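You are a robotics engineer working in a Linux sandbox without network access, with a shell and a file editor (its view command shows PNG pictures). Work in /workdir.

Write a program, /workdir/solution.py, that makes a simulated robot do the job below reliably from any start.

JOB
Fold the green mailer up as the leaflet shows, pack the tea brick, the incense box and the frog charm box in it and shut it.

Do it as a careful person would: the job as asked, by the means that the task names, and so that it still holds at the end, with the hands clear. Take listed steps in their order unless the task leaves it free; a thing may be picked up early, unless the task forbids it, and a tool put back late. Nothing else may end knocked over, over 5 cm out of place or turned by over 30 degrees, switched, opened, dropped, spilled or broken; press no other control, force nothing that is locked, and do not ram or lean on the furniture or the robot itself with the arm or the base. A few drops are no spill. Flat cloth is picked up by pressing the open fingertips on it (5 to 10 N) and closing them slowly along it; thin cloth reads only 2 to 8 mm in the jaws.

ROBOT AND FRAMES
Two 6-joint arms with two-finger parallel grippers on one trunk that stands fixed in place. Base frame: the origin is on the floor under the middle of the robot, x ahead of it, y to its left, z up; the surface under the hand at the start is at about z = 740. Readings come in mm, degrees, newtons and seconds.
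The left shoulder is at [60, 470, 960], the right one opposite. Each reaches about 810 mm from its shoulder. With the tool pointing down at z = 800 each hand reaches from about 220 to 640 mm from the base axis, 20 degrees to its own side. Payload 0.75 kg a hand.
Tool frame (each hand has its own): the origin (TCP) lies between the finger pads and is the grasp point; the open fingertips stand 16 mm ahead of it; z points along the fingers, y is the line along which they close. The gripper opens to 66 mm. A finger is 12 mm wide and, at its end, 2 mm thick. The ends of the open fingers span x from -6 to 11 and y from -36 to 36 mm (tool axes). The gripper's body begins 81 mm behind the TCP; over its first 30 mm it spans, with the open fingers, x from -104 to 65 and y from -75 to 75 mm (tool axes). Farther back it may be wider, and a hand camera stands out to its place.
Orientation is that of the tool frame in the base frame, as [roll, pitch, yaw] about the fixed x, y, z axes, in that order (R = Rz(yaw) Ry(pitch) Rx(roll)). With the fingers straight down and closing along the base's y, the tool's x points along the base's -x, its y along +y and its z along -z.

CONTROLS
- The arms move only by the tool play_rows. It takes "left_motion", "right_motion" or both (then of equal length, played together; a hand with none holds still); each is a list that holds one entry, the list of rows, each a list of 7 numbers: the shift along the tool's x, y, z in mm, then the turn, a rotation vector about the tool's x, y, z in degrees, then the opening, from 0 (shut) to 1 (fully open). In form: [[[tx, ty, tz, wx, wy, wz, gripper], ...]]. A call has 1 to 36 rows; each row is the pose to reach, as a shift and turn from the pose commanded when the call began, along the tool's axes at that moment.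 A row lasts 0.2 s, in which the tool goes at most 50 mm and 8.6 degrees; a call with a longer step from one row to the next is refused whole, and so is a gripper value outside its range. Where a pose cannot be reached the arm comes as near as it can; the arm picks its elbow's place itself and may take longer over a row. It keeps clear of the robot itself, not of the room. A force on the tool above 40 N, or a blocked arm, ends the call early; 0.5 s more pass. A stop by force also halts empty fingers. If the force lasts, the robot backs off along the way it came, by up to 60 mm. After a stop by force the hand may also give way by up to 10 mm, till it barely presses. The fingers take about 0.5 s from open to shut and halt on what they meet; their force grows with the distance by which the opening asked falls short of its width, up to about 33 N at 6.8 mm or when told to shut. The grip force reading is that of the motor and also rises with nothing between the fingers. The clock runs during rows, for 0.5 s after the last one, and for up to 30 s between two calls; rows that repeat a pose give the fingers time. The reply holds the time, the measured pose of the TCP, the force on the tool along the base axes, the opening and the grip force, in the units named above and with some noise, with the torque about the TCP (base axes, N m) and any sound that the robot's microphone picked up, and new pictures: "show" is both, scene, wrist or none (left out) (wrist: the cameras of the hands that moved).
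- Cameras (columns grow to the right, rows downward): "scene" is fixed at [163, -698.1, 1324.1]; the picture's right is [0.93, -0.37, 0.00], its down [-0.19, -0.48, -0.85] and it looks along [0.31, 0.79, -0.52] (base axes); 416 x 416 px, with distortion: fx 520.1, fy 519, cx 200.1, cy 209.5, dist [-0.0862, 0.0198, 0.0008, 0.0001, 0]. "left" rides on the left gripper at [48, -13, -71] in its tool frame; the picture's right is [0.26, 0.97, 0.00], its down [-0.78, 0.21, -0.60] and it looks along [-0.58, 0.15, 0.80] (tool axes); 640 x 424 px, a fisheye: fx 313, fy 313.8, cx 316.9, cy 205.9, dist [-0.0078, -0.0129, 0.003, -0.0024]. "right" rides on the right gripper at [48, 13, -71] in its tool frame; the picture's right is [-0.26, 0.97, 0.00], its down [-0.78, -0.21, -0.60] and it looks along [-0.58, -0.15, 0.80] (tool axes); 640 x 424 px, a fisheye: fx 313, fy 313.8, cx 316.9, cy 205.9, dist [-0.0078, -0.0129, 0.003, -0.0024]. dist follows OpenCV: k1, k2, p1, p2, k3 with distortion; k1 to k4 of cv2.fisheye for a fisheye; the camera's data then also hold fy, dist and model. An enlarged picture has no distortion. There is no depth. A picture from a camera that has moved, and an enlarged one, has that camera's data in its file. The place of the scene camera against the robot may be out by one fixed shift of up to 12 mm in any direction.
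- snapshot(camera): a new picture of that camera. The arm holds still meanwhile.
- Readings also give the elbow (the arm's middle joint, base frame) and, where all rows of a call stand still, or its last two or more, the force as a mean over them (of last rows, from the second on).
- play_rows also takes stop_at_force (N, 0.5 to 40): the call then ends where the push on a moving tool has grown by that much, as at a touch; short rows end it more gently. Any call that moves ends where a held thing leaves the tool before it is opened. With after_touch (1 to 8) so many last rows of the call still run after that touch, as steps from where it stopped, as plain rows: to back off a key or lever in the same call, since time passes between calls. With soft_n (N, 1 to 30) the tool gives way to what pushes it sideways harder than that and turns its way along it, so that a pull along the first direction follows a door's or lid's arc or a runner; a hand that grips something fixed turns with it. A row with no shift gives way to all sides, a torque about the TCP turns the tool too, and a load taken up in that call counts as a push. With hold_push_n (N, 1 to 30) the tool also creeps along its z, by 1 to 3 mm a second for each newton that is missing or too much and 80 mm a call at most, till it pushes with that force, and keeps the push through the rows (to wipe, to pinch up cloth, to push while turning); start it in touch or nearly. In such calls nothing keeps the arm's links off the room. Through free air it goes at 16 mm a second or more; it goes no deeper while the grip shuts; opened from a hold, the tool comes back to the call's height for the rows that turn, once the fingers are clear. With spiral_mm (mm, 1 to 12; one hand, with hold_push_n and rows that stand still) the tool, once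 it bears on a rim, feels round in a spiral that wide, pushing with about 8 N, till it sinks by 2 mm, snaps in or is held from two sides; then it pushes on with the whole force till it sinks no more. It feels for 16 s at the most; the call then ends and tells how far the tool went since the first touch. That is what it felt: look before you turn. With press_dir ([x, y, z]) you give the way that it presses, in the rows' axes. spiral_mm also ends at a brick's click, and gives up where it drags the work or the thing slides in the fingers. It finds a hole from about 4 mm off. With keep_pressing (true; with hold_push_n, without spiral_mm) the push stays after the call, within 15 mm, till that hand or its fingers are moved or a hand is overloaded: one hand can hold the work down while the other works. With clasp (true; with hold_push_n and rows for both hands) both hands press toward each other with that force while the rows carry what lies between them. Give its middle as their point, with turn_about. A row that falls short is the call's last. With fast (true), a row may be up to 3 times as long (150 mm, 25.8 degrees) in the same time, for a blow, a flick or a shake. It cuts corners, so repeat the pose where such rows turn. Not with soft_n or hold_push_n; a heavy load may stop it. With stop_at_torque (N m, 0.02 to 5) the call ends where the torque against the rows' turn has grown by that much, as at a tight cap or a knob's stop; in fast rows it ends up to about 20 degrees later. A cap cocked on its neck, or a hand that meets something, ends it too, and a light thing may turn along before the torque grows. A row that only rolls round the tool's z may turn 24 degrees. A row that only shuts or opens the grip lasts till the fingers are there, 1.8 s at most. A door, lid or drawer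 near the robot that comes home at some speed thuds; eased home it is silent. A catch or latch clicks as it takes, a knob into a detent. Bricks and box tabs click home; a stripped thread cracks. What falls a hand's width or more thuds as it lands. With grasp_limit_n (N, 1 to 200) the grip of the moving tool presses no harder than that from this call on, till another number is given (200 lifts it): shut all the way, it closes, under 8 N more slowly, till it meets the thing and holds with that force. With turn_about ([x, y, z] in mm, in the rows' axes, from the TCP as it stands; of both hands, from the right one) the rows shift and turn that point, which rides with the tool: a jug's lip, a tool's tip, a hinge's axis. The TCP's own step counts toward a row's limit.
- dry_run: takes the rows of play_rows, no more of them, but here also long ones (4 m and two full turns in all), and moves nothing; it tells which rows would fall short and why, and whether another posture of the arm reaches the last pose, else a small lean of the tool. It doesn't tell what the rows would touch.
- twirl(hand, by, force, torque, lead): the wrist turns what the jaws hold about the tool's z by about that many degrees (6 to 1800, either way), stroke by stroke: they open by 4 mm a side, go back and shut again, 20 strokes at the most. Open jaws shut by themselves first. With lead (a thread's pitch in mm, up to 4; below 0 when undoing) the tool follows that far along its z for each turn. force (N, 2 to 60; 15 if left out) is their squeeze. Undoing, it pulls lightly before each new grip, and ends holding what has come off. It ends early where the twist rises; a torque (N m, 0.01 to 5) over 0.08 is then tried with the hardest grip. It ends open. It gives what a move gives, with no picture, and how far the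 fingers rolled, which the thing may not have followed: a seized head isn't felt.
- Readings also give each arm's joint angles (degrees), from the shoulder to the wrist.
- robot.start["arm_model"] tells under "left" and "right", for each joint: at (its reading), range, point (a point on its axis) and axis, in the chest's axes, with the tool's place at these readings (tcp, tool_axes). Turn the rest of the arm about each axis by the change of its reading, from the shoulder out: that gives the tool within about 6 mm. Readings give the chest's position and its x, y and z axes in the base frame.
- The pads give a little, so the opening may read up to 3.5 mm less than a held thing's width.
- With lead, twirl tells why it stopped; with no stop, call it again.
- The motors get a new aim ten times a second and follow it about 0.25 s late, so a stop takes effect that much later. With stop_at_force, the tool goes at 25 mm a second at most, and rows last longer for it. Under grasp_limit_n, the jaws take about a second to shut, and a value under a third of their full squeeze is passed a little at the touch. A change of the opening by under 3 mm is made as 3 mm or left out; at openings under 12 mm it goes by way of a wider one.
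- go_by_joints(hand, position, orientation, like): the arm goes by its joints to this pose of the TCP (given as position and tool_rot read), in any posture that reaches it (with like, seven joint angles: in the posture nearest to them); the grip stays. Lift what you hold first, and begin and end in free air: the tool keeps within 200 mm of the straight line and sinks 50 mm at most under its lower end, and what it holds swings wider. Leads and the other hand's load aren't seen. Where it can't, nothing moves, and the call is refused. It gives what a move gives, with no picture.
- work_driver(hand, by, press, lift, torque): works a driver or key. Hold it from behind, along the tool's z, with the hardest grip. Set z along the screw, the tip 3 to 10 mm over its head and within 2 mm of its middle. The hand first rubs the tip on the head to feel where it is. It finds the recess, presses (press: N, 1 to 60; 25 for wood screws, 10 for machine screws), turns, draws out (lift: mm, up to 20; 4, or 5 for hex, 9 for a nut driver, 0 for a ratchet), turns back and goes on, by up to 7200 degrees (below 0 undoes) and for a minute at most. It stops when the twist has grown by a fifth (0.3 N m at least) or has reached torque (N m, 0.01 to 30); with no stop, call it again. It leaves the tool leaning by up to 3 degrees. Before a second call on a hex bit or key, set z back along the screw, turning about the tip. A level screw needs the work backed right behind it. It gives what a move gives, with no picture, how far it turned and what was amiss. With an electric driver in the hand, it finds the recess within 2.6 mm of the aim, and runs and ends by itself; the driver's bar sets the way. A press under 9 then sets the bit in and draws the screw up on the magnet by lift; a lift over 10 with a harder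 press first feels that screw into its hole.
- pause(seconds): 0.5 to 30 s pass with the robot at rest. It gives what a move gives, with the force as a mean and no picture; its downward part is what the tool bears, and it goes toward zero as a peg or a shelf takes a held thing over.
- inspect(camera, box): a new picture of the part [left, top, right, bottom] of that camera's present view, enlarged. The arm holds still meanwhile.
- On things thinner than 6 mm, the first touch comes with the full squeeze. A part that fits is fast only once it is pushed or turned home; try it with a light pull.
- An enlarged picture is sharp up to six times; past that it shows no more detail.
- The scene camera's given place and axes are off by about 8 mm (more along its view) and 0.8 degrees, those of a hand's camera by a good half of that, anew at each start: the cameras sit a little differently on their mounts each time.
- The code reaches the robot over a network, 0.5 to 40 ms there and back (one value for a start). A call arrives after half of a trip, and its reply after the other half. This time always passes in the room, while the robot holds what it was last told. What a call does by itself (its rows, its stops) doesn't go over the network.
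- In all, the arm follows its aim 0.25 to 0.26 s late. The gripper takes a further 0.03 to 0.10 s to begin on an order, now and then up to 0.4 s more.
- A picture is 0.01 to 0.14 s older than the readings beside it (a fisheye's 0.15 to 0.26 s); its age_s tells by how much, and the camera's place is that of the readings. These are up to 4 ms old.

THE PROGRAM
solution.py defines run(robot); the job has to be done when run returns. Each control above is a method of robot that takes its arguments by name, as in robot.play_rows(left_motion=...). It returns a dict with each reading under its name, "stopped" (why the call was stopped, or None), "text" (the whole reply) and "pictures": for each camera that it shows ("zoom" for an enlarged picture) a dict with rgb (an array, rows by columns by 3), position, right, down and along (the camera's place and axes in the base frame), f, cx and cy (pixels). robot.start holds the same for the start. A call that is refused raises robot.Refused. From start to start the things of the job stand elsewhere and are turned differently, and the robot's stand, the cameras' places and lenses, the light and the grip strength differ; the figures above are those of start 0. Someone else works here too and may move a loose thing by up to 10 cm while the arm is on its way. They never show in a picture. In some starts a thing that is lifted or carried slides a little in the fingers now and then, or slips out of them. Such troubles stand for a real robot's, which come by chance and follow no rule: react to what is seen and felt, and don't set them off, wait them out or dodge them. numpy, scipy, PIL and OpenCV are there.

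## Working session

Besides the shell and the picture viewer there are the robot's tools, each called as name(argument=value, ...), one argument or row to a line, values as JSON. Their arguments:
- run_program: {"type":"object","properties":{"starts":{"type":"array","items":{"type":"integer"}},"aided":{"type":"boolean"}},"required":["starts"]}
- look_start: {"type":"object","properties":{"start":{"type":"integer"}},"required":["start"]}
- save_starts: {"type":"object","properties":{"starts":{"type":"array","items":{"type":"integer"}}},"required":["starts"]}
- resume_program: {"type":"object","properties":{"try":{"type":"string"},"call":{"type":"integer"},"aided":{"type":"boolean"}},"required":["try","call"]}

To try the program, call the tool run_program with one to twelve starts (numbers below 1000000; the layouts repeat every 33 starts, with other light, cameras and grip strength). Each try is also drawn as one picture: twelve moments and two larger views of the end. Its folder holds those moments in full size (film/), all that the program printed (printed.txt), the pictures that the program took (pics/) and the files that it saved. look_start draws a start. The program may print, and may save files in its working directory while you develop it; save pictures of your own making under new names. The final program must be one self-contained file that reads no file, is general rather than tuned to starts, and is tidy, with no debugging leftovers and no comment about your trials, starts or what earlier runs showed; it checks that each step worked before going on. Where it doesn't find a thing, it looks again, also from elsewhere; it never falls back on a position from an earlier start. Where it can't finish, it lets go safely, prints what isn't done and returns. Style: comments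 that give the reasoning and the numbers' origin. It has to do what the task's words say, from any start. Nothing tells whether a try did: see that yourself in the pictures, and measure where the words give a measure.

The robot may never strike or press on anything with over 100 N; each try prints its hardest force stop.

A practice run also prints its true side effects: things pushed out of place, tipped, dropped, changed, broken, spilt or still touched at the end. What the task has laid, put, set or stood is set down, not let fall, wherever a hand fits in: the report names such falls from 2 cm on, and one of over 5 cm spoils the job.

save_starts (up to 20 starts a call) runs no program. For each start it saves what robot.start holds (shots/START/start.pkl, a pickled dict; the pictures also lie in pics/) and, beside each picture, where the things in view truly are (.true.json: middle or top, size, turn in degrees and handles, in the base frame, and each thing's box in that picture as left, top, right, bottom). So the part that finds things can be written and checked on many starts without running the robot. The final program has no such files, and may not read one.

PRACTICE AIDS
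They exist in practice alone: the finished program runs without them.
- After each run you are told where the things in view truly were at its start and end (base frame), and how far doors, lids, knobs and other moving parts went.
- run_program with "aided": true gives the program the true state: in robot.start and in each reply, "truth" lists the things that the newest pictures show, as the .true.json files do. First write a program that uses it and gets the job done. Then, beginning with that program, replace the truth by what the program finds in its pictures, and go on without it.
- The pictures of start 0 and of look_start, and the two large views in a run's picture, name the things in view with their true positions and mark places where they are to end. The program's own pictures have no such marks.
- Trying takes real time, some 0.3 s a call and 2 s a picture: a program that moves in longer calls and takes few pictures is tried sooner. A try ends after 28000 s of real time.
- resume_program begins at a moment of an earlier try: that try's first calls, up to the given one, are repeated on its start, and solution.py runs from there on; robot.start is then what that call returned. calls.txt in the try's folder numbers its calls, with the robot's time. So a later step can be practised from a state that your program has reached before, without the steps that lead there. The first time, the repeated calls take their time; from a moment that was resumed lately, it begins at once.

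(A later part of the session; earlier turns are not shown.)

```bash
cd /workdir; sed -n '/^def find_item/,/^def lid_by/p;/^def developed/,/^def /p;/^def hue/,/^def /p' src/d_see.py | head -120; cat dev/ds.py; python3 -c "
from PIL import Image
import pickle,numpy as np
L=pickle.load(open('runs/119_start91/log.pkl','rb'))
ims=[(e['n'],list(e['pictures'].values())[0]['rgb']) for e in L if e['n'] in (513,515,523,542) and e.get('pictures')]
print([n for n,_ in ims])
W=Image.new('RGB',(1280,848))
for i,(n,m) in enumerate(ims): W.paste(Image.fromarray(m),(640*(i%2),424*(i//2)))
W.save('tmp/v.png')"
```

```text
def developed(picture):
    """The picture with more layers. The card's faces are green, and its cut edges are thin brown lines: `brown` is
    blind to grey and to that green. Brightness counts against the pale table, which fills much of any picture."""
    rgb = cv2.GaussianBlur(picture['rgb'].astype(np.float32), (0, 0), .7) + 6
    rgb /= np.percentile(rgb.mean(2), 85)
    green, bright, brown = 2 * rgb[..., 1] / (rgb[..., 0] + rgb[..., 2]) - 1, rgb.mean(2), rgb @ np.float32((.55, .45, -1))
    line = cv2.GaussianBlur(brown, (0, 0), .9) - cv2.GaussianBlur(brown, (0, 0), 3)
    line[cv2.dilate(cv2.morphologyEx(np.uint8(np.abs(brown) > .15), cv2.MORPH_OPEN, np.ones((6, 6))), np.ones((9, 9))) > 0] = 0
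    # Votes for and against card being there. The dark hands and floor tell nothing, nor does print on the card.
    is_card = ((green > .25) & (bright > .12) & (brown < .15)) | (line > .02)
    _, patches, sizes, _ = cv2.connectedComponentsWithStats(np.uint8((bright > .48) & ~is_card), connectivity=4)
    votes = np.float32(is_card) - ((patches > 0) & (sizes[patches, cv2.CC_STAT_AREA] > 2500))
    votes, line_votes = (cv2.resize(layer, None, fx=.5, fy=.5) for layer in (votes, np.clip(line / .015 - 1, 0, 1)))
    return dict(picture, colour=rgb, green=green, bright=bright, line=line, votes=votes, line_votes=line_votes,
                no_line=np.float32(cv2.dilate(line_votes, np.ones((5, 5))) < .1))


def sample(layer, pixels, outside=-1.):
def hue_layer(picture, hue):
    """From 0 to 1, how much each pixel has of the hue, against the table. Ratios of colours hold in shadow too."""
    table = np.median(picture['colour'][np.abs(picture['bright'] - .9) < .15], axis=0)
    red, green, blue = np.moveaxis(np.log(picture['colour'] / table), 2, 0)
    amount, none, full = {'red': (np.minimum(red - green, red - blue) - np.maximum(green - blue - .3, 0), .12, .65),
                          'green': (np.minimum(green - red, green - blue), 0, .3),
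                          'purple': (np.minimum(blue - green, 3 * (red - green)), .08, .28),
                          'yellow': (np.minimum(red - blue, green - blue) - 2 * np.maximum(green - red - .15, 0), .3, .85)}[hue]
    return np.clip((amount - none) / (full - none), 0, 1)


def find_item(picture, item, around, reach):
def find_item(picture, item, around, reach):
    """The best match of the item's top with the picture, coarse to fine, within `reach` of a point on the surface that
    it lies on. Gives its worth (1 is perfect, 0 no better than bare table), place and yaw."""
    layers, at, yaw = {hue: hue_layer(picture, hue) for hue in item.hues if hue}, vec(*around), 0
    for cell, reach, turns in ((3, reach, range(0, 360, 12)), (1, 6, range(-8, 9, 2)), (.5, 1.5, np.arange(-1.5, 2, .5))):
        def soft(layer):
            return cv2.GaussianBlur(np.float32(layer), (0, 0), max(1.5 / cell, .8))
        half, shift, best = int(50 / cell), int(reach / cell), (-1e9,)
        x, y = cell * np.mgrid[-half - shift:half + shift + 1, -half - shift:half + shift + 1]
        pixels = project(picture, at + np.c_[x.ravel(), y.ravel(), np.full(x.size, item.size[2])]).reshape(*x.shape, 2)
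        seen = {hue: soft(sample(layer, pixels, 0)) for hue, layer in layers.items()}
        x, y = (grid[shift:-shift, shift:-shift] for grid in (x, y))
        for angle in yaw + vec(*turns):
            worth = 0
            for hue, (look, counts) in item.looks(x * cos(angle) + y * sin(angle), y * cos(angle) - x * sin(angle)).items():
                look = soft(look) * counts
                worth += (2 * cv2.matchTemplate(seen[hue], look, cv2.TM_CCORR)
                          - cv2.matchTemplate(seen[hue] ** 2, np.float32(counts), cv2.TM_CCORR)) / np.vdot(look, look)
            _, top, _, (column, row) = cv2.minMaxLoc(worth / len(seen))
            best = max(best, (top, row - shift, column - shift, angle))
        at, yaw = at + cell * vec(*best[1:3], 0), best[3]
    return best[0], at, yaw
# dataset helpers: exec'd after the solution's source
import pickle,glob,sys,os,time
src=''.join(open(f).read() for f in sorted(glob.glob('/workdir/src/[a-s]_*.py')))+open('/workdir/src/z_dev.py').read()
open('/workdir/tmp/all_ds.py','w').write(src)
exec(compile(src,'/workdir/tmp/all_ds.py','exec'))
def sheet(ims,cols,width,path='/workdir/tmp/s.png'):
    ims=[cv2.resize(im,(width,int(width*im.shape[0]/im.shape[1])),interpolation=cv2.INTER_AREA) for im in ims]
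    h=max(im.shape[0] for im in ims); out=np.zeros((h*-(-len(ims)//cols),width*cols,3),np.uint8)
    for k,im in enumerate(ims): out[k//cols*h:k//cols*h+im.shape[0],k%cols*width:(k%cols+1)*width]=im
    Image.fromarray(out).save(path)
def label(im,text):
    im=np.ascontiguousarray(im).copy(); cv2.putText(im,text,(4,22),0,.7,(255,255,0),2); return im
def load(run):
    D=pickle.load(open(f'/workdir/tmp/ds_{run}.pkl','rb'))
    class R: start=D['start']
    b=Job(R)
    C=pickle.load(open(f'/workdir/tmp/cal_{run}.pkl','rb')); m,old=vec(*C['m']),vec(*C['old']); R=rz(m[2]-old[2])[:2,:2]
    D['fixp']=lambda xy:R@(np.array(xy[:2])-old[:2])+m[:2]; D['fix']=lambda t:Mailer(*D['fixp'](t),t[2]+m[2]-old[2],t[3]); D['dyaw']=m[2]-old[2]; D['watch']={}
    for k,a in b.arms.items(): a.errors=C['errors'][k]
    for k,q,p in D['survey']:
        if np.allclose(q,b.WATCH,atol=4):
            p=b.arms[k].camera(developed(p),q); c=fit_camera(p,Mailer(*m),(10,5,3,3)); c=np.zeros(6) if c is None else c*float(os.environ.get('WC',1))
            D['watch'][k]=c,Sight(shifted(p,c),Mailer(*m)).other_green()
    return b,D
def watched(b,D,o):
    pics=[]
    for a,q,p in restore(b,o):
        c,og=D['watch'][a.sign]; p['votes'][og]=np.minimum(p['votes'][og],0); pics.append(shifted(a.camera(p,q),c))
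    return pics
def restore(b,o):
    for k,a in b.arms.items(): a.__dict__.update(o['arm'][k])
    b.mailer=Mailer(*o['prior']); b.face(o['side'])
    return [(b.arms[k],q,developed(p)) for k,q,p in o['views']]
def wire(pic,m,scale=1,color=(255,0,255),span=0):
    im=cv2.resize(pic['rgb'],None,fx=scale,fy=scale,interpolation=cv2.INTER_CUBIC); S=Sight(pic,m)
    for u,v in (S.pixels(EDGE_PANELS,EDGE_POINTS)+.5)*scale-.5: cv2.circle(im,(int(u),int(v)),0,color,-1)
    if span:
        M=S.matches(span)
        for (u,v),e in zip((M[2]+.5)*scale-.5,S.misses(M)): cv2.circle(im,(int(u),int(v)),1,(255,255,0) if abs(e)<1 else (255,0,0) if e>0 else (0,0,255),-1)
    return im
def true_item(D,o,name):
    t=o['T'][name]; off=o['off']; xy=D['fixp'](rz(off[2])[:2,:2]@t['centre'][:2]+off[:2])
    return np.r_[xy,t['foot_top_z'][0]],t['yaw']+off[2]+D['dyaw'],t
[513, 515, 523, 542]
```

View /workdir/tmp/v.png

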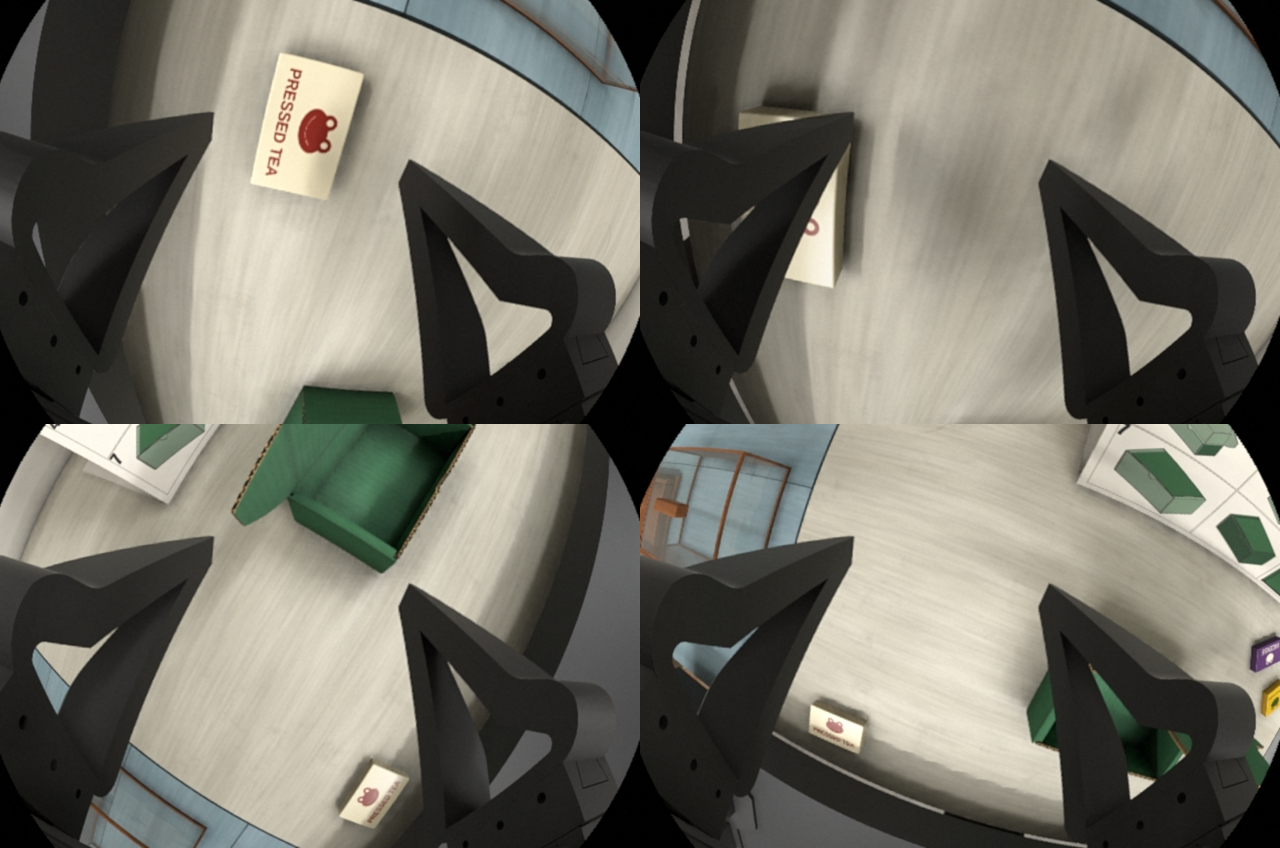

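```bash
cd /workdir; cat > tmp/e4.py <<'EOF'
exec(open('/workdir/dev/ed.py').read())
rep('d_see.py','''                worth += (2 * cv2.matchTemplate(seen[hue], look, cv2.TM_CCORR)
                          - cv2.matchTemplate(seen[hue] ** 2, np.float32(counts), cv2.TM_CCORR)) / np.vdot(look, look)
''','''                shared = cv2.matchTemplate(seen[hue], look, cv2.TM_CCORR)
                present = cv2.matchTemplate(seen[hue] ** 2, np.float32(counts), cv2.TM_CCORR)
                gain = np.clip(shared / np.maximum(present, .01), 1, GAIN)  # glare washes the hues out
                worth += gain * (2 * shared - gain * present) / np.vdot(look, look)
''')
EOF
python3 tmp/e4.py; cat > dev/itemset.py <<'EOF'
# itemset.py out gain runs... : worth of true and false matches in the search pictures
exec(open('/workdir/dev/ds.py').read())
out=[]
for d in sys.argv[3:]:
    L=pickle.load(open(d+'/log.pkl','rb'))
    class R: start=L[0]
    b=Job(R); T={}
    for e in L:
        for t in e.get('truth') or []: T[t['name']]=dict(t,n=e['n'])
        if e['control']!='snapshot' or not e['mailer']: continue
        name=list(e['pictures'])[0]; k=1 if name=='left' else -1; a=b.arms[k]; a.__dict__.update(e['arm'][k])
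        S=[j for j,q in enumerate(b.SEARCH) if np.allclose(a.goal,q)]
        if not S: continue
        pic=a.camera(developed(e['pictures'][name]),a.q); off=e['off']
        for i in b.items:
            t=T[i.name]; xy=rz(off[2])[:2,:2]@t['centre'][:2]+off[:2]; r=[]
            for GAIN in eval(sys.argv[2]):
                w,at,yaw=find_item(pic,i,(450,200*k,TABLE),270); r.append((w,norm(at[:2]-xy),at[:2]))
            out.append((d[5:],e['n'],k,S[0],i.name,xy,r))
pickle.dump(out,open(sys.argv[1],'wb'))
EOF
export OMP_NUM_THREADS=1; (timeout 560 python3 dev/itemset.py tmp/is1.pkl 1,4 runs/115_start* runs/109_start*  > tmp/o1.txt 2>&1 &); time timeout 560 python3 dev/itemset.py tmp/is2.pkl 1,4 runs/119_start* runs/110_start*; sleep 10; cat tmp/o1.txt; ls -la tmp/is?.pkl
```

```text
Traceback (most recent call last):
  File "/workdir/dev/itemset.py", line 5, in <module>
    L=pickle.load(open(d+'/log.pkl','rb'))
                  ~~~~^^^^^^^^^^^^^^^^^^^
FileNotFoundError: [Errno 2] No such file or directory: 'runs/109_start33/log.pkl'Traceback (most recent call last):
  File "/workdir/dev/itemset.py", line 5, in <module>
    L=pickle.load(open(d+'/log.pkl','rb'))
                  ~~~~^^^^^^^^^^^^^^^^^^^
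FileNotFoundError: [Errno 2] No such file or directory: 'runs/110_start50/log.pkl'

real	1m31.449s
user	1m29.805s
sys	0m0.527s
ls: cannot access 'tmp/is?.pkl': No such file or directory
```

```bash
cd /workdir; export OMP_NUM_THREADS=1; (timeout 560 python3 dev/itemset.py tmp/is1.pkl 1,2,4,8 runs/115_start*  > tmp/o1.txt 2>&1 &); timeout 560 python3 dev/itemset.py tmp/is2.pkl 1,2,4,8 runs/119_start*; sleep 20; cat > dev/itemstat.py <<'EOF'
import pickle,numpy as np
O=pickle.load(open('/workdir/tmp/is1.pkl','rb'))+pickle.load(open('/workdir/tmp/is2.pkl','rb'))
for name in ('tea brick','incense box','frog charm box'):
    for g in range(len(O[0][6])):
        R=[(o[6][g][0],o[6][g][1],o) for o in O if o[4]==name]
        t=sorted(w for w,d,_ in R if d<12); f=sorted([(w,o[0][9:],o[1],o[6][g][2].round().tolist()) for w,d,o in R if d>=12],reverse=True)
        print(name[:3],g,len(t),'true low',' '.join('%.2f'%w for w in t[:9]),'| false',*['%.2f %s:%d %s'%x for x in f[:3]])
EOF
python3 dev/itemstat.py
```

```text
tea 0 105 true low 0.11 0.17 0.24 0.27 0.28 0.31 0.31 0.48 0.51 | false 0.56 115:92 [302.0, 294.0] 0.51 81:53 [550.0, -471.0] 0.51 67:125 [433.0, -473.0]
tea 1 104 true low 0.20 0.29 0.35 0.49 0.50 0.54 0.54 0.54 0.57 | false 0.63 81:720 [553.0, -472.0] 0.63 89:78 [442.0, -417.0] 0.62 81:580 [556.0, -473.0]
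tea 2 104 true low 0.32 0.36 0.36 0.54 0.57 0.70 0.70 0.71 0.71 | false 0.63 81:720 [553.0, -472.0] 0.63 89:78 [442.0, -417.0] 0.62 81:580 [556.0, -473.0]
tea 3 104 true low 0.35 0.36 0.36 0.54 0.57 0.70 0.70 0.71 0.71 | false 0.63 81:720 [553.0, -472.0] 0.63 89:78 [442.0, -417.0] 0.62 81:580 [556.0, -473.0]
inc 0 114 true low 0.27 0.44 0.45 0.48 0.48 0.58 0.62 0.78 0.79 | false 0.52 114:73 [575.0, 14.0] 0.33 92:567 [406.0, -44.0] 0.30 94:533 [488.0, -308.0]
inc 1 114 true low 0.42 0.44 0.45 0.48 0.48 0.59 0.62 0.78 0.79 | false 0.52 114:73 [575.0, 14.0] 0.33 92:567 [406.0, -44.0] 0.30 94:533 [488.0, -308.0]
inc 2 114 true low 0.44 0.45 0.45 0.48 0.48 0.59 0.62 0.78 0.79 | false 0.52 114:73 [575.0, 14.0] 0.33 92:567 [406.0, -44.0] 0.30 94:533 [488.0, -308.0]
inc 3 114 true low 0.44 0.45 0.45 0.48 0.48 0.59 0.62 0.78 0.79 | false 0.52 114:73 [575.0, 14.0] 0.33 92:567 [406.0, -44.0] 0.30 94:533 [488.0, -308.0]
fro 0 107 true low 0.27 0.31 0.33 0.33 0.39 0.40 0.44 0.45 0.46 | false 0.41 89:53 [366.0, -350.0] 0.40 89:72 [366.0, -350.0] 0.40 67:541 [359.0, -406.0]
fro 1 110 true low 0.29 0.33 0.38 0.39 0.40 0.43 0.44 0.51 0.52 | false 0.41 114:104 [224.0, 326.0] 0.41 89:53 [366.0, -350.0] 0.40 89:72 [366.0, -350.0]
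fro 2 110 true low 0.32 0.37 0.43 0.47 0.50 0.50 0.51 0.51 0.62 | false 0.41 114:104 [224.0, 326.0] 0.41 89:53 [366.0, -350.0] 0.40 89:72 [366.0, -350.0]
fro 3 110 true low 0.37 0.37 0.43 0.47 0.50 0.51 0.51 0.52 0.62 | false 0.41 114:104 [224.0, 326.0] 0.41 91:552 [640.0, 86.0] 0.41 89:53 [366.0, -350.0]
```

```bash
cd /workdir; cat > tmp/e5.py <<'EOF'
exec(open('/workdir/dev/ed.py').read())
rep('d_see.py','''    return np.clip((amount - none) / (full - none), 0, 1)
''','''    layer = np.clip((amount - none) / (full - none), 0, 1)
    return layer - hue_layer(picture, 'yellow') if hue == 'red' else layer  # wood has red shadows, so it counts against
''')
rep('d_see.py','''"""From 0 to 1, how much each pixel''','''"""Up to 1, how much each pixel''')
EOF
python3 tmp/e5.py; export OMP_NUM_THREADS=1; (timeout 560 python3 dev/itemset.py tmp/is1.pkl 1,4 runs/115_start*  > tmp/o1.txt 2>&1 &); timeout 560 python3 dev/itemset.py tmp/is2.pkl 1,4 runs/119_start*; sleep 20; python3 dev/itemstat.py
```

```text
tea 0 105 true low 0.11 0.17 0.24 0.27 0.28 0.31 0.31 0.48 0.51 | false 0.56 115:92 [302.0, 294.0] 0.45 67:125 [432.0, -469.0] 0.45 81:567 [550.0, -470.0]
tea 1 105 true low 0.32 0.36 0.36 0.54 0.57 0.70 0.70 0.71 0.71 | false 0.61 115:92 [302.0, 294.0] 0.54 81:567 [551.0, -470.0] 0.53 114:53 [554.0, -471.0]
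inc 0 114 true low 0.27 0.44 0.45 0.48 0.48 0.58 0.62 0.78 0.79 | false 0.52 114:73 [575.0, 14.0] 0.33 92:567 [406.0, -44.0] 0.30 94:533 [488.0, -308.0]
inc 1 114 true low 0.44 0.45 0.45 0.48 0.48 0.59 0.62 0.78 0.79 | false 0.52 114:73 [575.0, 14.0] 0.33 92:567 [406.0, -44.0] 0.30 94:533 [488.0, -308.0]
fro 0 107 true low 0.27 0.31 0.33 0.33 0.39 0.40 0.44 0.45 0.46 | false 0.41 89:53 [366.0, -350.0] 0.40 89:72 [366.0, -350.0] 0.40 67:541 [359.0, -406.0]
fro 1 110 true low 0.32 0.37 0.43 0.47 0.50 0.50 0.51 0.51 0.62 | false 0.41 114:104 [224.0, 326.0] 0.41 89:53 [366.0, -350.0] 0.40 89:72 [366.0, -350.0]
```

```bash
cd /workdir; cat > tmp/e6.py <<'EOF'
exec(open('/workdir/dev/ed.py').read())
rep('d_see.py','''1, GAIN)  # glare washes the hues out''','''1, 4)  # glare may leave only a quarter of a hue''')
cut('k_look.py','''    def sees(self''','''        self.report_item''','''    def sees(self, item, picture, around, reach, least=.64):
        """Whether the item shows in the picture, noting where. Other things on the table match by 0.55 at the most.
        Glare or distance may leave less than that, which is still enough near the place where the item was last."""
        worth, at, yaw = find_item(picture, item, around, reach)
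        moved = np.inf if item.at is None else norm((at - item.at)[:2])
        least = min(least, .35 if moved < 8 else .5 if moved < 110 else 1)
''')
rep('k_look.py','80, .42)','80, .45)')
cut('i_pack.py','''        def merit(step):''','''        top, back =''','''        options = []
        for step in (length * rz(way)[:, 0] for way in range(0, 360, 15) for length in (35, 65)):
            room = min(around.query((item.cloud() + k * step)[:, :2])[0].min() for k in (.3, .65, 1))
            if room > 4:  # or it would shove the mailer or another item along
                options.append((5 * min(room, 14) - norm(item.at + step - (450, 300 * arm.sign, TABLE)), step))
        moves = [self.frame.T @ step for _, step in sorted(options, key=lambda option: -option[0])[:8]]
''')
rep('i_pack.py','''cloud[cloud[:, 2] < TABLE + 25, :2])

        options = []
        for step''','''cloud[cloud[:, 2] < TABLE + 25, :2])
        options = []
        for step''')
rep('i_pack.py','moves[:8] @ self.frame, ','moves, ')
rep('i_pack.py','''arm = self.arms[1 if item.at[1] > 0 else -1]''','''arm = self.arms[1 if self.local(item.at)[1] > 0 else -1]''')
rep('i_pack.py','''            self.tow(*away)
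            self.locate()
            self.face(1)
        self.find_items()''','''            self.tow(*away)
            self.face(1)
        self.locate()
        self.find_items()''')
cut('i_pack.py','''    def move(self''','''    def needed_room''','''    def move(self, item, to, yaw):
        """Sets the item down elsewhere on the table. Returns whether it could be gripped for that."""
        arm = self.pick(item, to, (yaw, yaw + 180), self.LEANS)
        if arm:
            self.go(arm, self.aim(arm).moved(-24 * UP), speed=4, slips=False)
            self.release(arm, 18)
            self.is_still_there(item, arm, 0)
        return bool(arm)

''')
cut('i_pack.py','''        for at, yaw in self.free_places(item, needed)[:60:6]:''','''    def put_in''','''        if not any(self.move(item, at, yaw) for at, yaw in self.free_places(item, needed)[:60:6]):
            self.bring_in_reach(item)

''')
rep('i_pack.py','''        for _ in range(3):
            side = np.sign''','''        for _ in range(8):
            side = np.sign''')
rep('i_pack.py','''            self.report('aside', 'regrip', item.name)
            self.move(item, beside, 0)  # to be gripped anew, the way that the mailer takes it
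            self.keep_in_place(2.2)
''','''            if self.move(item, beside, 0):  # to be gripped anew, the way that the mailer takes it
                self.keep_in_place(2.2)
            else:
                self.bring_in_reach(item)
''')
rep('i_pack.py',"self.report('carry', item.name, arm and arm.name, room)","self.report('carry', item.name, arm and arm.name, room, to)")
rep('j_plan.py','''self.free_places(item, needed))), look=lambda: None)''','''self.free_places(item, needed))), tries=7, look=lambda: None)''')
EOF
python3 tmp/e6.py; cd src; export OMP_NUM_THREADS=1
(V=0 L=$(seq -s, 0 32) timeout 570 python3 dry.py t9.py > ../tmp/o1.txt 2>&1 &) ; V=0 M=$(python3 -c "
print(','.join(f'({x},{y},{a})' for x in (205,235) for y in (140,220,292,380,-200,-300,-390) for a in (0,45,90,135)))") timeout 560 python3 dry.py ta.py > ../tmp/o3.txt 2>&1; cat ../tmp/o3.txt | sed 's/sim.*//; s/\[.<lam.*//; s/tea brick //; s/layout 22/layout/' | tr -d "[]'" | awk '/^layout/{print $0, a; a=""; next}{a=a" | "$0}' | grep "drag\|FAIL\|TROU" | cut -c1-200; grep -c ok ../tmp/o3.txt
```

```text
layout (205, 140, 45) ok cpu 2   | drag 56 32
layout (205, 140, 90) ok cpu 2   | drag 56 32 | drag 56 32
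layout (205, 140, 135) ok cpu 2   | drag 56 32
layout (205, 220, 45) ok cpu 2   | drag 63 17
layout (205, 220, 90) ok cpu 2   | drag 63 17
layout (205, 220, 135) ok cpu 2   | drag 63 17
layout (205, 292, 0) ok cpu 2   | drag 65 0
layout (205, 292, 45) ok cpu 2   | drag 65 0
layout (205, 292, 90) ok cpu 1   | drag 65 0
layout (205, 292, 135) ok cpu 2   | drag 65 0
layout (205, 380, 0) FAIL cpu 41   | drag 0 0 | TROUBLE Trouble(the lies out of reach)  | TROUBLE Trouble(the lies out of reach)  | TROUBLE Trouble(the lies out of reach)  | TROUBLE Trouble(packing th
layout (205, 380, 45) FAIL cpu 40   | drag 0 0 | TROUBLE Trouble(the lies out of reach)  | TROUBLE Trouble(the lies out of reach)  | TROUBLE Trouble(the lies out of reach)  | TROUBLE Trouble(packing t
layout (205, 380, 90) FAIL cpu 40   | drag 0 0 | TROUBLE Trouble(the lies out of reach)  | TROUBLE Trouble(the lies out of reach)  | TROUBLE Trouble(the lies out of reach)  | TROUBLE Trouble(packing t
layout (205, 380, 135) FAIL cpu 39   | drag 0 0 | TROUBLE Trouble(the lies out of reach)  | TROUBLE Trouble(the lies out of reach)  | TROUBLE Trouble(the lies out of reach)  | TROUBLE Trouble(packing 
layout (205, -200, 45) ok cpu 1   | drag 63 -17
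layout (205, -200, 90) ok cpu 1   | drag 63 -17
layout (205, -200, 135) ok cpu 2   | drag 63 -17
layout (205, -300, 0) ok cpu 1   | drag 65 0
layout (205, -300, 45) ok cpu 1   | drag 65 0
layout (205, -300, 90) ok cpu 1   | drag 65 0
layout (205, -300, 135) ok cpu 1   | drag 65 0
layout (205, -390, 0) FAIL cpu 40   | drag 0 0 | TROUBLE Trouble(the lies out of reach)  | TROUBLE Trouble(the lies out of reach)  | TROUBLE Trouble(the lies out of reach)  | TROUBLE Trouble(packing t
layout (205, -390, 45) FAIL cpu 41   | drag 0 0 | TROUBLE Trouble(the lies out of reach)  | TROUBLE Trouble(the lies out of reach)  | TROUBLE Trouble(the lies out of reach)  | TROUBLE Trouble(packing 
layout (205, -390, 90) FAIL cpu 41   | drag 0 0 | TROUBLE Trouble(the lies out of reach)  | TROUBLE Trouble(the lies out of reach)  | TROUBLE Trouble(the lies out of reach)  | TROUBLE Trouble(packing 
layout (205, -390, 135) FAIL cpu 40   | drag 0 0 | TROUBLE Trouble(the lies out of reach)  | TROUBLE Trouble(the lies out of reach)  | TROUBLE Trouble(the lies out of reach)  | TROUBLE Trouble(packing
layout (235, 140, 90) ok cpu 1   | drag 56 32
layout (235, 140, 135) ok cpu 1   | drag 56 32
layout (235, 220, 45) ok cpu 1   | drag 63 17
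layout (235, 220, 90) ok cpu 1   | drag 63 17
layout (235, 292, 45) ok cpu 1   | drag 65 0
layout (235, 292, 90) ok cpu 1   | drag 65 0
layout (235, 380, 45) ok cpu 1   | drag 63 -17
layout (235, 380, 90) ok cpu 1   | drag 63 -17
layout (235, 380, 135) ok cpu 1   | drag 63 -17
layout (235, -200, 45) ok cpu 1   | drag 56 -33
layout (235, -200, 90) ok cpu 1   | drag 56 -33
layout (235, -300, 90) ok cpu 1   | drag 65 0
layout (235, -300, 135) ok cpu 1   | drag 65 0
layout (235, -390, 45) ok cpu 1   | drag 56 32
layout (235, -390, 90) ok cpu 1   | drag 56 32
layout (235, -390, 135) ok cpu 1   | drag 56 32
48
```

```bash
cd /workdir/src; grep -c " ok" ../tmp/o1.txt; grep "FAIL\|TROU" ../tmp/o1.txt | cut -c1-150; cat > tb.py <<'EOF'
def trial(b):
    if b.locked: b.pack()
    else: b.make_room()
EOF
ST="119_start91@514 119_start114@62" ./mk.sh tb.py
```

```text
33119_start91@514 514
119_start114@62 62
```

resume_program(
  try="119_start91",
  call=514,
  aided=true,
)

```text
start 91: the program ran to its end; ended at 1805 s after 111 calls; force stops 0; side effects: none; picture: runs/120_start91/film.png
truly, at the start (base frame, mm): green mailer middle [298.0, 32.0, 741.0], turned -69.0 degrees; tea brick middle [406.0, 322.0, 748.0], turned -40.0 degrees; green mailer inside top [302.0, 33.0, 743.0], turned -69.0 degrees; incense box middle [542.0, -233.0, 748.0], turned 124.0 degrees; frog charm box middle [325.0, -260.0, 748.0], turned 68.0 degrees; green mailer right inner wall middle [368.0, -150.0, 741.0], turned to -0.0 degrees (shut 90.0, open 0.0); green mailer right wall top middle [355.0, -116.0, 741.0], turned to -0.0 degrees (shut 90.0, open 0.0); green mailer left back ear middle [336.0, 161.0, 741.0], turned to 0.0 degrees (shut 90.0, open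 0.0); green mailer back wall middle [376.0, 62.0, 741.0], turned to -0.0 degrees (shut 90.0, open 0.0); green mailer right outer wall middle [342.0, -82.0, 741.0], turned to -0.0 degrees (shut 90.0, open 0.0); green mailer left outer wall middle [254.0, 145.0, 741.0], turned to -0.0 degrees (shut 90.0, open 0.0); green mailer left lid wing middle [416.0, 186.0, 741.0], turned to 0.0 degrees (shut 90.0, open 0.0); green mailer left wall top middle [240.0, 180.0, 741.0], turned to -0.0 degrees (shut 90.0, open 0.0); green mailer right front ear middle [260.0, -98.0, 741.0], turned to -0.0 degrees (shut 90.0, open 0.0); green mailer lid middle [453.0, 92.0, 741.0], turned to -0.0 degrees (shut 90.0, open 0.0); green mailer right back ear middle [414.0, -38.0, 741.0], turned to 0.0 degrees (shut 90.0, open 0.0)
truly, at the end (base frame, mm): green mailer middle [397.0, -2.0, 741.0], turned -91.0 degrees; tea brick middle [402.0, 22.0, 751.0], turned -178.0 degrees; green mailer inside top [401.0, -2.0, 743.0], turned -91.0 degrees; incense box middle [402.0, -27.0, 751.0], turned 177.0 degrees; frog charm box middle [402.0, 13.0, 768.0], turned 178.0 degrees; green mailer right lid wing middle [445.0, -105.0, 857.0], turned to 1.3 degrees (shut 90.0, open 0.0); green mailer left lid wing middle [450.0, 98.0, 857.0], turned to 0.1 degrees (shut 90.0, open 0.0); green mailer left wall top middle [399.0, 83.0, 808.0], turned to 94.3 degrees (shut 90.0, open 0.0); green mailer right wall top middle [395.0, -87.0, 809.0], turned to 87.2 degrees (shut 90.0, open 0.0); green mailer tuck flap middle [445.0, -3.0, 936.0], turned to 6.3 degrees (shut 90.0, open 0.0); green mailer left front ear middle [370.0, 84.0, 774.0], turned to 89.4 degrees (shut 90.0, open 0.0); green mailer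 left outer wall middle [399.0, 86.0, 775.0], turned to 89.6 degrees (shut 90.0, open 0.0); green mailer left inner wall middle [399.0, 79.0, 775.0], turned to 85.0 degrees (shut 90.0, open 0.0); green mailer right outer wall middle [395.0, -91.0, 775.0], turned to 89.6 degrees (shut 90.0, open 0.0); green mailer right inner wall middle [395.0, -84.0, 776.0], turned to 92.2 degrees (shut 90.0, open 0.0); green mailer left back ear middle [427.0, 82.0, 774.0], turned to 89.4 degrees (shut 90.0, open 0.0)
truly, parts that move: green mailer right inner wall turns from 90 (shut) to 0 (open) degrees: -0 at the start, -0 to 112.2 on the way, 92.2 at the end; green mailer right wall top turns from 90 (shut) to 0 (open) degrees: -0 at the start, -0.5 to 107.5 on the way, 87.2 at the end; green mailer left back ear turns from 90 (shut) to 0 (open) degrees: 0 at the start, -28.4 to 172 on the way, 89.4 at the end; green mailer back wall turns from 90 (shut) to 0 (open) degrees: -0 at the start, -0 to 149 on the way, 89.4 at the end; green mailer right outer wall turns from 90 (shut) to 0 (open) degrees: -0 at the start, -0.6 to 90.4 on the way, 89.6 at the end; green mailer left outer wall turns from 90 (shut) to 0 (open) degrees: -0 at the start, -0 to 90.4 on the way, 89.6 at the end; green mailer left lid wing turns from 90 (shut) to 0 (open) degrees: 0 at the start, 0 to 0.1 on the way, 0.1 at the end; green mailer left wall top turns from 90 (shut) to 0 (open) degrees: -0 at the start, -0.3 to 113 on the way, 94.3 at the end
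END 625 1805.3
```

resume_program(
  try="119_start114",
  call=62,
  aided=true,
)

```text
start 114: the program ran to its end; ended at 412 s after 81 calls; force stops 0; side effects: none; picture: runs/121_start114/film.png
truly, at the start (base frame, mm): green mailer middle [300.0, 86.0, 741.0], turned -83.0 degrees; tea brick middle [506.0, 316.0, 748.0], turned 121.0 degrees; green mailer inside top [304.0, 87.0, 743.0], turned -83.0 degrees; incense box middle [563.0, -66.0, 748.0], turned -23.0 degrees; frog charm box middle [420.0, -176.0, 748.0], turned 163.0 degrees; green mailer left back ear middle [369.0, 203.0, 741.0], turned to 0.0 degrees (shut 90.0, open 0.0); green mailer right wall top middle [319.0, -71.0, 741.0], turned to -0.0 degrees (shut 90.0, open 0.0); green mailer left wall top middle [281.0, 244.0, 741.0], turned to -0.0 degrees (shut 90.0, open 0.0); green mailer left outer wall middle [285.0, 207.0, 741.0], turned to -0.0 degrees (shut 90.0, open 0.0); green mailer right outer wall middle [315.0, -35.0, 741.0], turned to -0.0 degrees (shut 90.0, open 0.0); green mailer right inner wall middle [323.0, -107.0, 741.0], turned to -0.0 degrees (shut 90.0, open 0.0); green mailer left inner wall middle [277.0, 280.0, 741.0], turned to -0.0 degrees (shut 90.0, open 0.0); green mailer right back ear middle [395.0, -10.0, 741.0], turned to 0.0 degrees (shut 90.0, open 0.0); green mailer left lid wing middle [452.0, 207.0, 741.0], turned to 0.0 degrees (shut 90.0, open 0.0); green mailer right front ear middle [231.0, -30.0, 741.0], turned to -0.0 degrees (shut 90.0, open 0.0); green mailer left front ear middle [205.0, 183.0, 741.0], turned to -0.0 degrees (shut 90.0, open 0.0)
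truly, at the end (base frame, mm): green mailer middle [344.0, -7.0, 742.0], turned -46.0 degrees; tea brick middle [506.0, 316.0, 748.0], turned 121.0 degrees; green mailer inside top [347.0, -4.0, 743.0], turned -46.0 degrees; incense box middle [535.0, -261.0, 748.0], turned 0.0 degrees; frog charm box middle [286.0, -211.0, 748.0], turned 90.0 degrees; green mailer left lid wing middle [393.0, 181.0, 742.0], turned to 0.0 degrees (shut 90.0, open 0.0); green mailer left back ear middle [329.0, 128.0, 741.0], turned to 0.0 degrees (shut 90.0, open 0.0); green mailer right front ear middle [359.0, -141.0, 742.0], turned to 0.0 degrees (shut 90.0, open 0.0); green mailer lid middle [464.0, 108.0, 742.0], turned to 0.0 degrees (shut 90.0, open 0.0); green mailer right inner wall middle [479.0, -147.0, 742.0], turned to 0.0 degrees (shut 90.0, open 0.0); green mailer right wall top middle [454.0, -121.0, 742.0], turned to 0.2 degrees (shut 90.0, open 0.0); green mailer right outer wall middle [429.0, -95.0, 741.0], turned to -0.0 degrees (shut 90.0, open 0.0); green mailer tuck flap middle [521.0, 163.0, 742.0], turned to 0.0 degrees (shut 90.0, open 0.0); small yellow cup middle [360.0, -400.0, 759.0], turned -90.0 degrees; green mailer left wall top middle [234.0, 108.0, 742.0], turned to -0.0 degrees (shut 90.0, open 0.0); green mailer left outer wall middle [260.0, 81.0, 742.0], turned to 0.0 degrees (shut 90.0, open 0.0)
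truly, parts that move: green mailer left back ear turns from 90 (shut) to 0 (open) degrees: 0 at the start, 0 to 0 on the way, 0 at the end; green mailer right wall top turns from 90 (shut) to 0 (open) degrees: -0 at the start, -0 to 0.2 on the way, 0.2 at the end; green mailer left wall top turns from 90 (shut) to 0 (open) degrees: -0 at the start, -0 to -0 on the way, -0 at the end; green mailer left outer wall turns from 90 (shut) to 0 (open) degrees: -0 at the start, -0 to -0 on the way, 0 at the end; green mailer right outer wall turns from 90 (shut) to 0 (open) degrees: -0 at the start, -0 to -0 on the way, -0 at the end; green mailer right inner wall turns from 90 (shut) to 0 (open) degrees: -0 at the start, -0 to -0 on the way, 0 at the end; green mailer left inner wall turns from 90 (shut) to 0 (open) degrees: -0 at the start, -0 to -0 on the way, -0 at the end; green mailer right back ear turns from 90 (shut) to 0 (open) degrees: 0 at the start, 0 to 0 on the way, 0 at the end
END 143 411.7
```

```bash
cd /workdir; for d in runs/12[01]_*; do echo $d; grep -v "item \(inc\|fro\|tea\) w 0.[789]\|None 0" $d/trace.txt | cut -c1-150 | head -32; done
```

```text
runs/120_start91
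517 look 2 0 mis 0 d 0.3 -0.7 -0.4
526 # packing the tea brick 1 stage 0 [0] m 402 -1 -1 front=89 back=89 tuck=6 FE+=89 BE+=89 S+=90 T+=94 I+=85 FE-=89 BE-=89 S-=90 T-=87 I-=92
526      drag tea brick [65.   1.6  0. ] [-0.2 -0.2 -1. ]
532    dragged at -114 294 18 miss -2.6 -0.9 1.2 F -5 0 14 gap 0.0 | m 397.0 -2.3 -1.2 tea -115 293 8 -85/0 inc 150 -227 8 -55/0 fro 103 -305 8 -45/0
539 look 2 0 mis 0 d 0.3 -0.5 -0.3
548      carry tea brick left 28.4 [381. 270. 740.]
550      carry tea brick left 28.4 [381. 270. 740.]
556    gripped at -117 297 5 miss 0.2 -0.2 0.5 F -1 0 0 gap 45.6 | m 397.0 -2.3 -1.2 tea -114 293 9 -85/0 inc 150 -227 8 -55/0 fro 103 -305 8 -45/0
557    carried at -25 271 29 miss -1.6 0.7 -0.4 F -0 1 -1 gap 45.6 | m 397.0 -2.3 -1.2 tea -29 272 32 5/1 inc 150 -227 8 -55/0 fro 103 -305 8 -45/0
558 look 1 0 mis 0 d 0.0 -0.6 -0.4
559    over at -2 23 90 miss -0.3 0.1 1.2 F -2 2 -2 gap 45.6 | m 396.7 -2.3 -1.5 tea -7 24 93 3/0 inc 151 -227 8 -55/0 fro 104 -304 8 -45/0
561    down at 9 23 8 miss 0.7 0.2 0.4 F 3 -4 1 gap 45.6 | m 396.8 -2.4 -1.3 tea 5 24 11 3/0 inc 151 -227 8 -55/0 fro 103 -304 8 -45/0
570    left at -49 208 223 miss 1.2 -0.5 0.4 F -0 -0 -1 gap 65.8 | m 397.0 -2.3 -1.2 tea 4 23 11 3/0 inc 150 -227 8 -55/0 fro 103 -305 8 -45/0
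570 # packing the tea brick 1 stage 1 [1] m 402 -1 -1 
570 # packing the incense box 1 stage 0 [0] m 402 -1 -1 
570      carry incense box right 9.4 [ 381. -270.  740.]
570      carry incense box right 26.7 [ 381. -270.  740.]
572      carry incense box right 26.6 [ 381. -270.  740.]
578    gripped at 148 -225 3 miss -1.3 -1.4 -1.9 F 3 1 1 gap 35.3 | m 397.0 -2.3 -1.2 tea 4 23 11 3/0 inc 148 -229 8 -55/0 fro 103 -305 8 -45/0
579    carried at -18 -271 27 miss -0.2 -1.1 -2.0 F 0 2 -1 gap 35.3 | m 397.0 -2.3 -1.2 tea 4 23 11 3/0 inc -16 -269 33 1/0 fro 103 -305 8 -45/0
583      carry incense box right 21.9 [ 381. -270.  740.]
589    gripped at -9 -269 6 miss 0.4 -0.5 1.0 F -1 -1 0 gap 35.3 | m 397.0 -2.3 -1.2 tea 4 23 11 3/0 inc -15 -267 8 1/0 fro 103 -305 8 -45/0
590    carried at -11 -271 28 miss -0.6 -1.2 -0.9 F 1 0 -1 gap 35.3 | m 397.0 -2.3 -1.2 tea 4 23 11 3/0 inc -17 -269 30 0/0 fro 103 -305 8 -45/0
591 look 1 0 mis 0 d 0.9 -0.3 -0.3
592    over at -2 -28 89 miss -0.3 -0.4 0.1 F -1 -1 -1 gap 35.3 | m 396.7 -2.4 -1.3 tea 5 24 11 3/0 inc -5 -27 89 -2/1 fro 103 -304 8 -45/0
594    down at 10 -27 11 miss 1.6 0.5 3.0 F 2 4 -0 gap 35.3 | m 396.8 -2.4 -1.3 tea 5 24 11 3/0 inc 6 -25 11 -2/0 fro 103 -304 8 -45/0
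603    left at -33 -207 233 miss -0.1 0.4 1.0 F 0 1 0 gap 64.1 | m 397.0 -2.0 -1.2 tea 4 24 11 3/0 inc 6 -25 11 -2/0 fro 103 -305 8 -45/0
603 # packing the incense box 1 stage 1 [1] m 403 -0 -1 
603 # packing the frog charm box 1 stage 0 [0] m 403 -0 -1 
603      carry frog charm box right 26.2 [ 381. -270.  740.]
605      carry frog charm box right 26.2 [ 381. -270.  740.]
611    gripped at 107 -309 6 miss 1.3 -1.7 0.6 F -1 -1 0 gap 43.4 | m 397.0 -2.0 -1.2 tea 4 24 11 3/0 inc 6 -25 11 -2/0 fro 103 -305 9 -45/0
runs/121_start114
62 # setting the tea brick aside 1 stage 1 [0] m 305 88 7 
62 # setting the incense box aside 1 stage 0 [0] m 305 88 7 
65      carry incense box right 14.4 [ 550. -250.  740.]
68 item inc w 0.63 ok 581 -6 174 d -0.6 -5.3 -171
68      drag incense box [-39. -52.   0.] [ 0.5  0.3 -0.8]
73    dragged at 225 -175 18 miss 0.7 2.8 2.5 F 5 4 9 gap 0.0 | m 300.0 86.2 7.1 tea 233 203 8 -66/0 inc 225 -169 8 -20/0 fro 87 -275 8 -24/0
78 look 2 0 mis 0 d -0.0 -0.2 0.0
84 # setting the incense box aside 1 stage 0 [1] m 305 87 7 
84      carry incense box right 14.6 [ 540. -230.  740.]
87      carry incense box right 15.7 [ 540. -260.  740.]
91 item inc w 1.00 ok 548 -55 346 d 0.5 -0.9 -0
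93    gripped at 227 -173 3 miss -1.1 -0.8 -2.1 F 7 5 -0 gap 35.0 | m 300.0 86.2 7.1 tea 233 203 8 -66/0 inc 224 -172 8 -21/0 fro 87 -275 8 -24/0
94    carried at 196 -373 29 miss 0.3 0.9 -0.1 F 0 1 -1 gap 35.0 | m 299.9 86.1 7.0 tea 233 203 8 -66/0 inc 191 -372 33 -7/0 fro 87 -275 8 -24/0
98 # setting the incense box aside 1 stage 1 [2] m 305 87 7 
98 # setting the frog charm box aside 1 stage 0 [0] m 305 87 7 
100      carry frog charm box right 29.2 [ 290. -210.  740.]
103      carry frog charm box right 29.2 [ 290. -210.  740.]
109    gripped at 91 -279 4 miss -1.4 -0.4 -0.7 F -1 -1 -1 gap 42.9 | m 300.0 86.3 7.1 tea 233 202 8 -66/0 inc 190 -374 8 -7/0 fro 85 -277 9 -25/0
110    carried at -50 -298 29 miss 0.2 -0.0 0.5 F 1 -0 -1 gap 42.9 | m 300.0 86.3 7.1 tea 233 202 8 -66/0 inc 190 -374 8 -7/0 fro -52 -293 27 83/2
114 # setting the frog charm box aside 1 stage 1 [1] m 305 87 7 
117 look 2 0 mis 0 d -0.0 -0.1 0.0
117 # sliding the mailer into place 1 stage 0 [0] m 305 88 7 
117      slide [ 85. 115.   4.] [-0.  -0.4 -0.9]
118      slide [   0. -115.    4.] [ 0.   0.4 -0.9]
122    slid at 31 45 4 miss 1.4 2.4 0.3 F 1 7 10 gap 0.0 | oF -4 2 12 | m 340.6 -0.7 40.4 0.0 
127 look 2 0 mis 0 d 0.4 -1.0 0.2
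127 # sliding the mailer into place 1 stage 0 [1] m 346 -0 41 
127      slide [ 85. 115.   4.] [-0.3 -0.3 -0.9]
128      slide [   0. -115.    4.] [ 0.3  0.3 -0.9]
132    slid at 78 114 4 miss 3.4 1.0 0.4 F 7 3 12 gap 0.0 | oF -7 4 11 | m 344.1 -6.5 43.8 0.0 
137 look 2 0 mis 0 d 0.1 -0.8 0.3
137 # sliding the mailer into place 1 stage 1 [2] m 349 -6 44 
```

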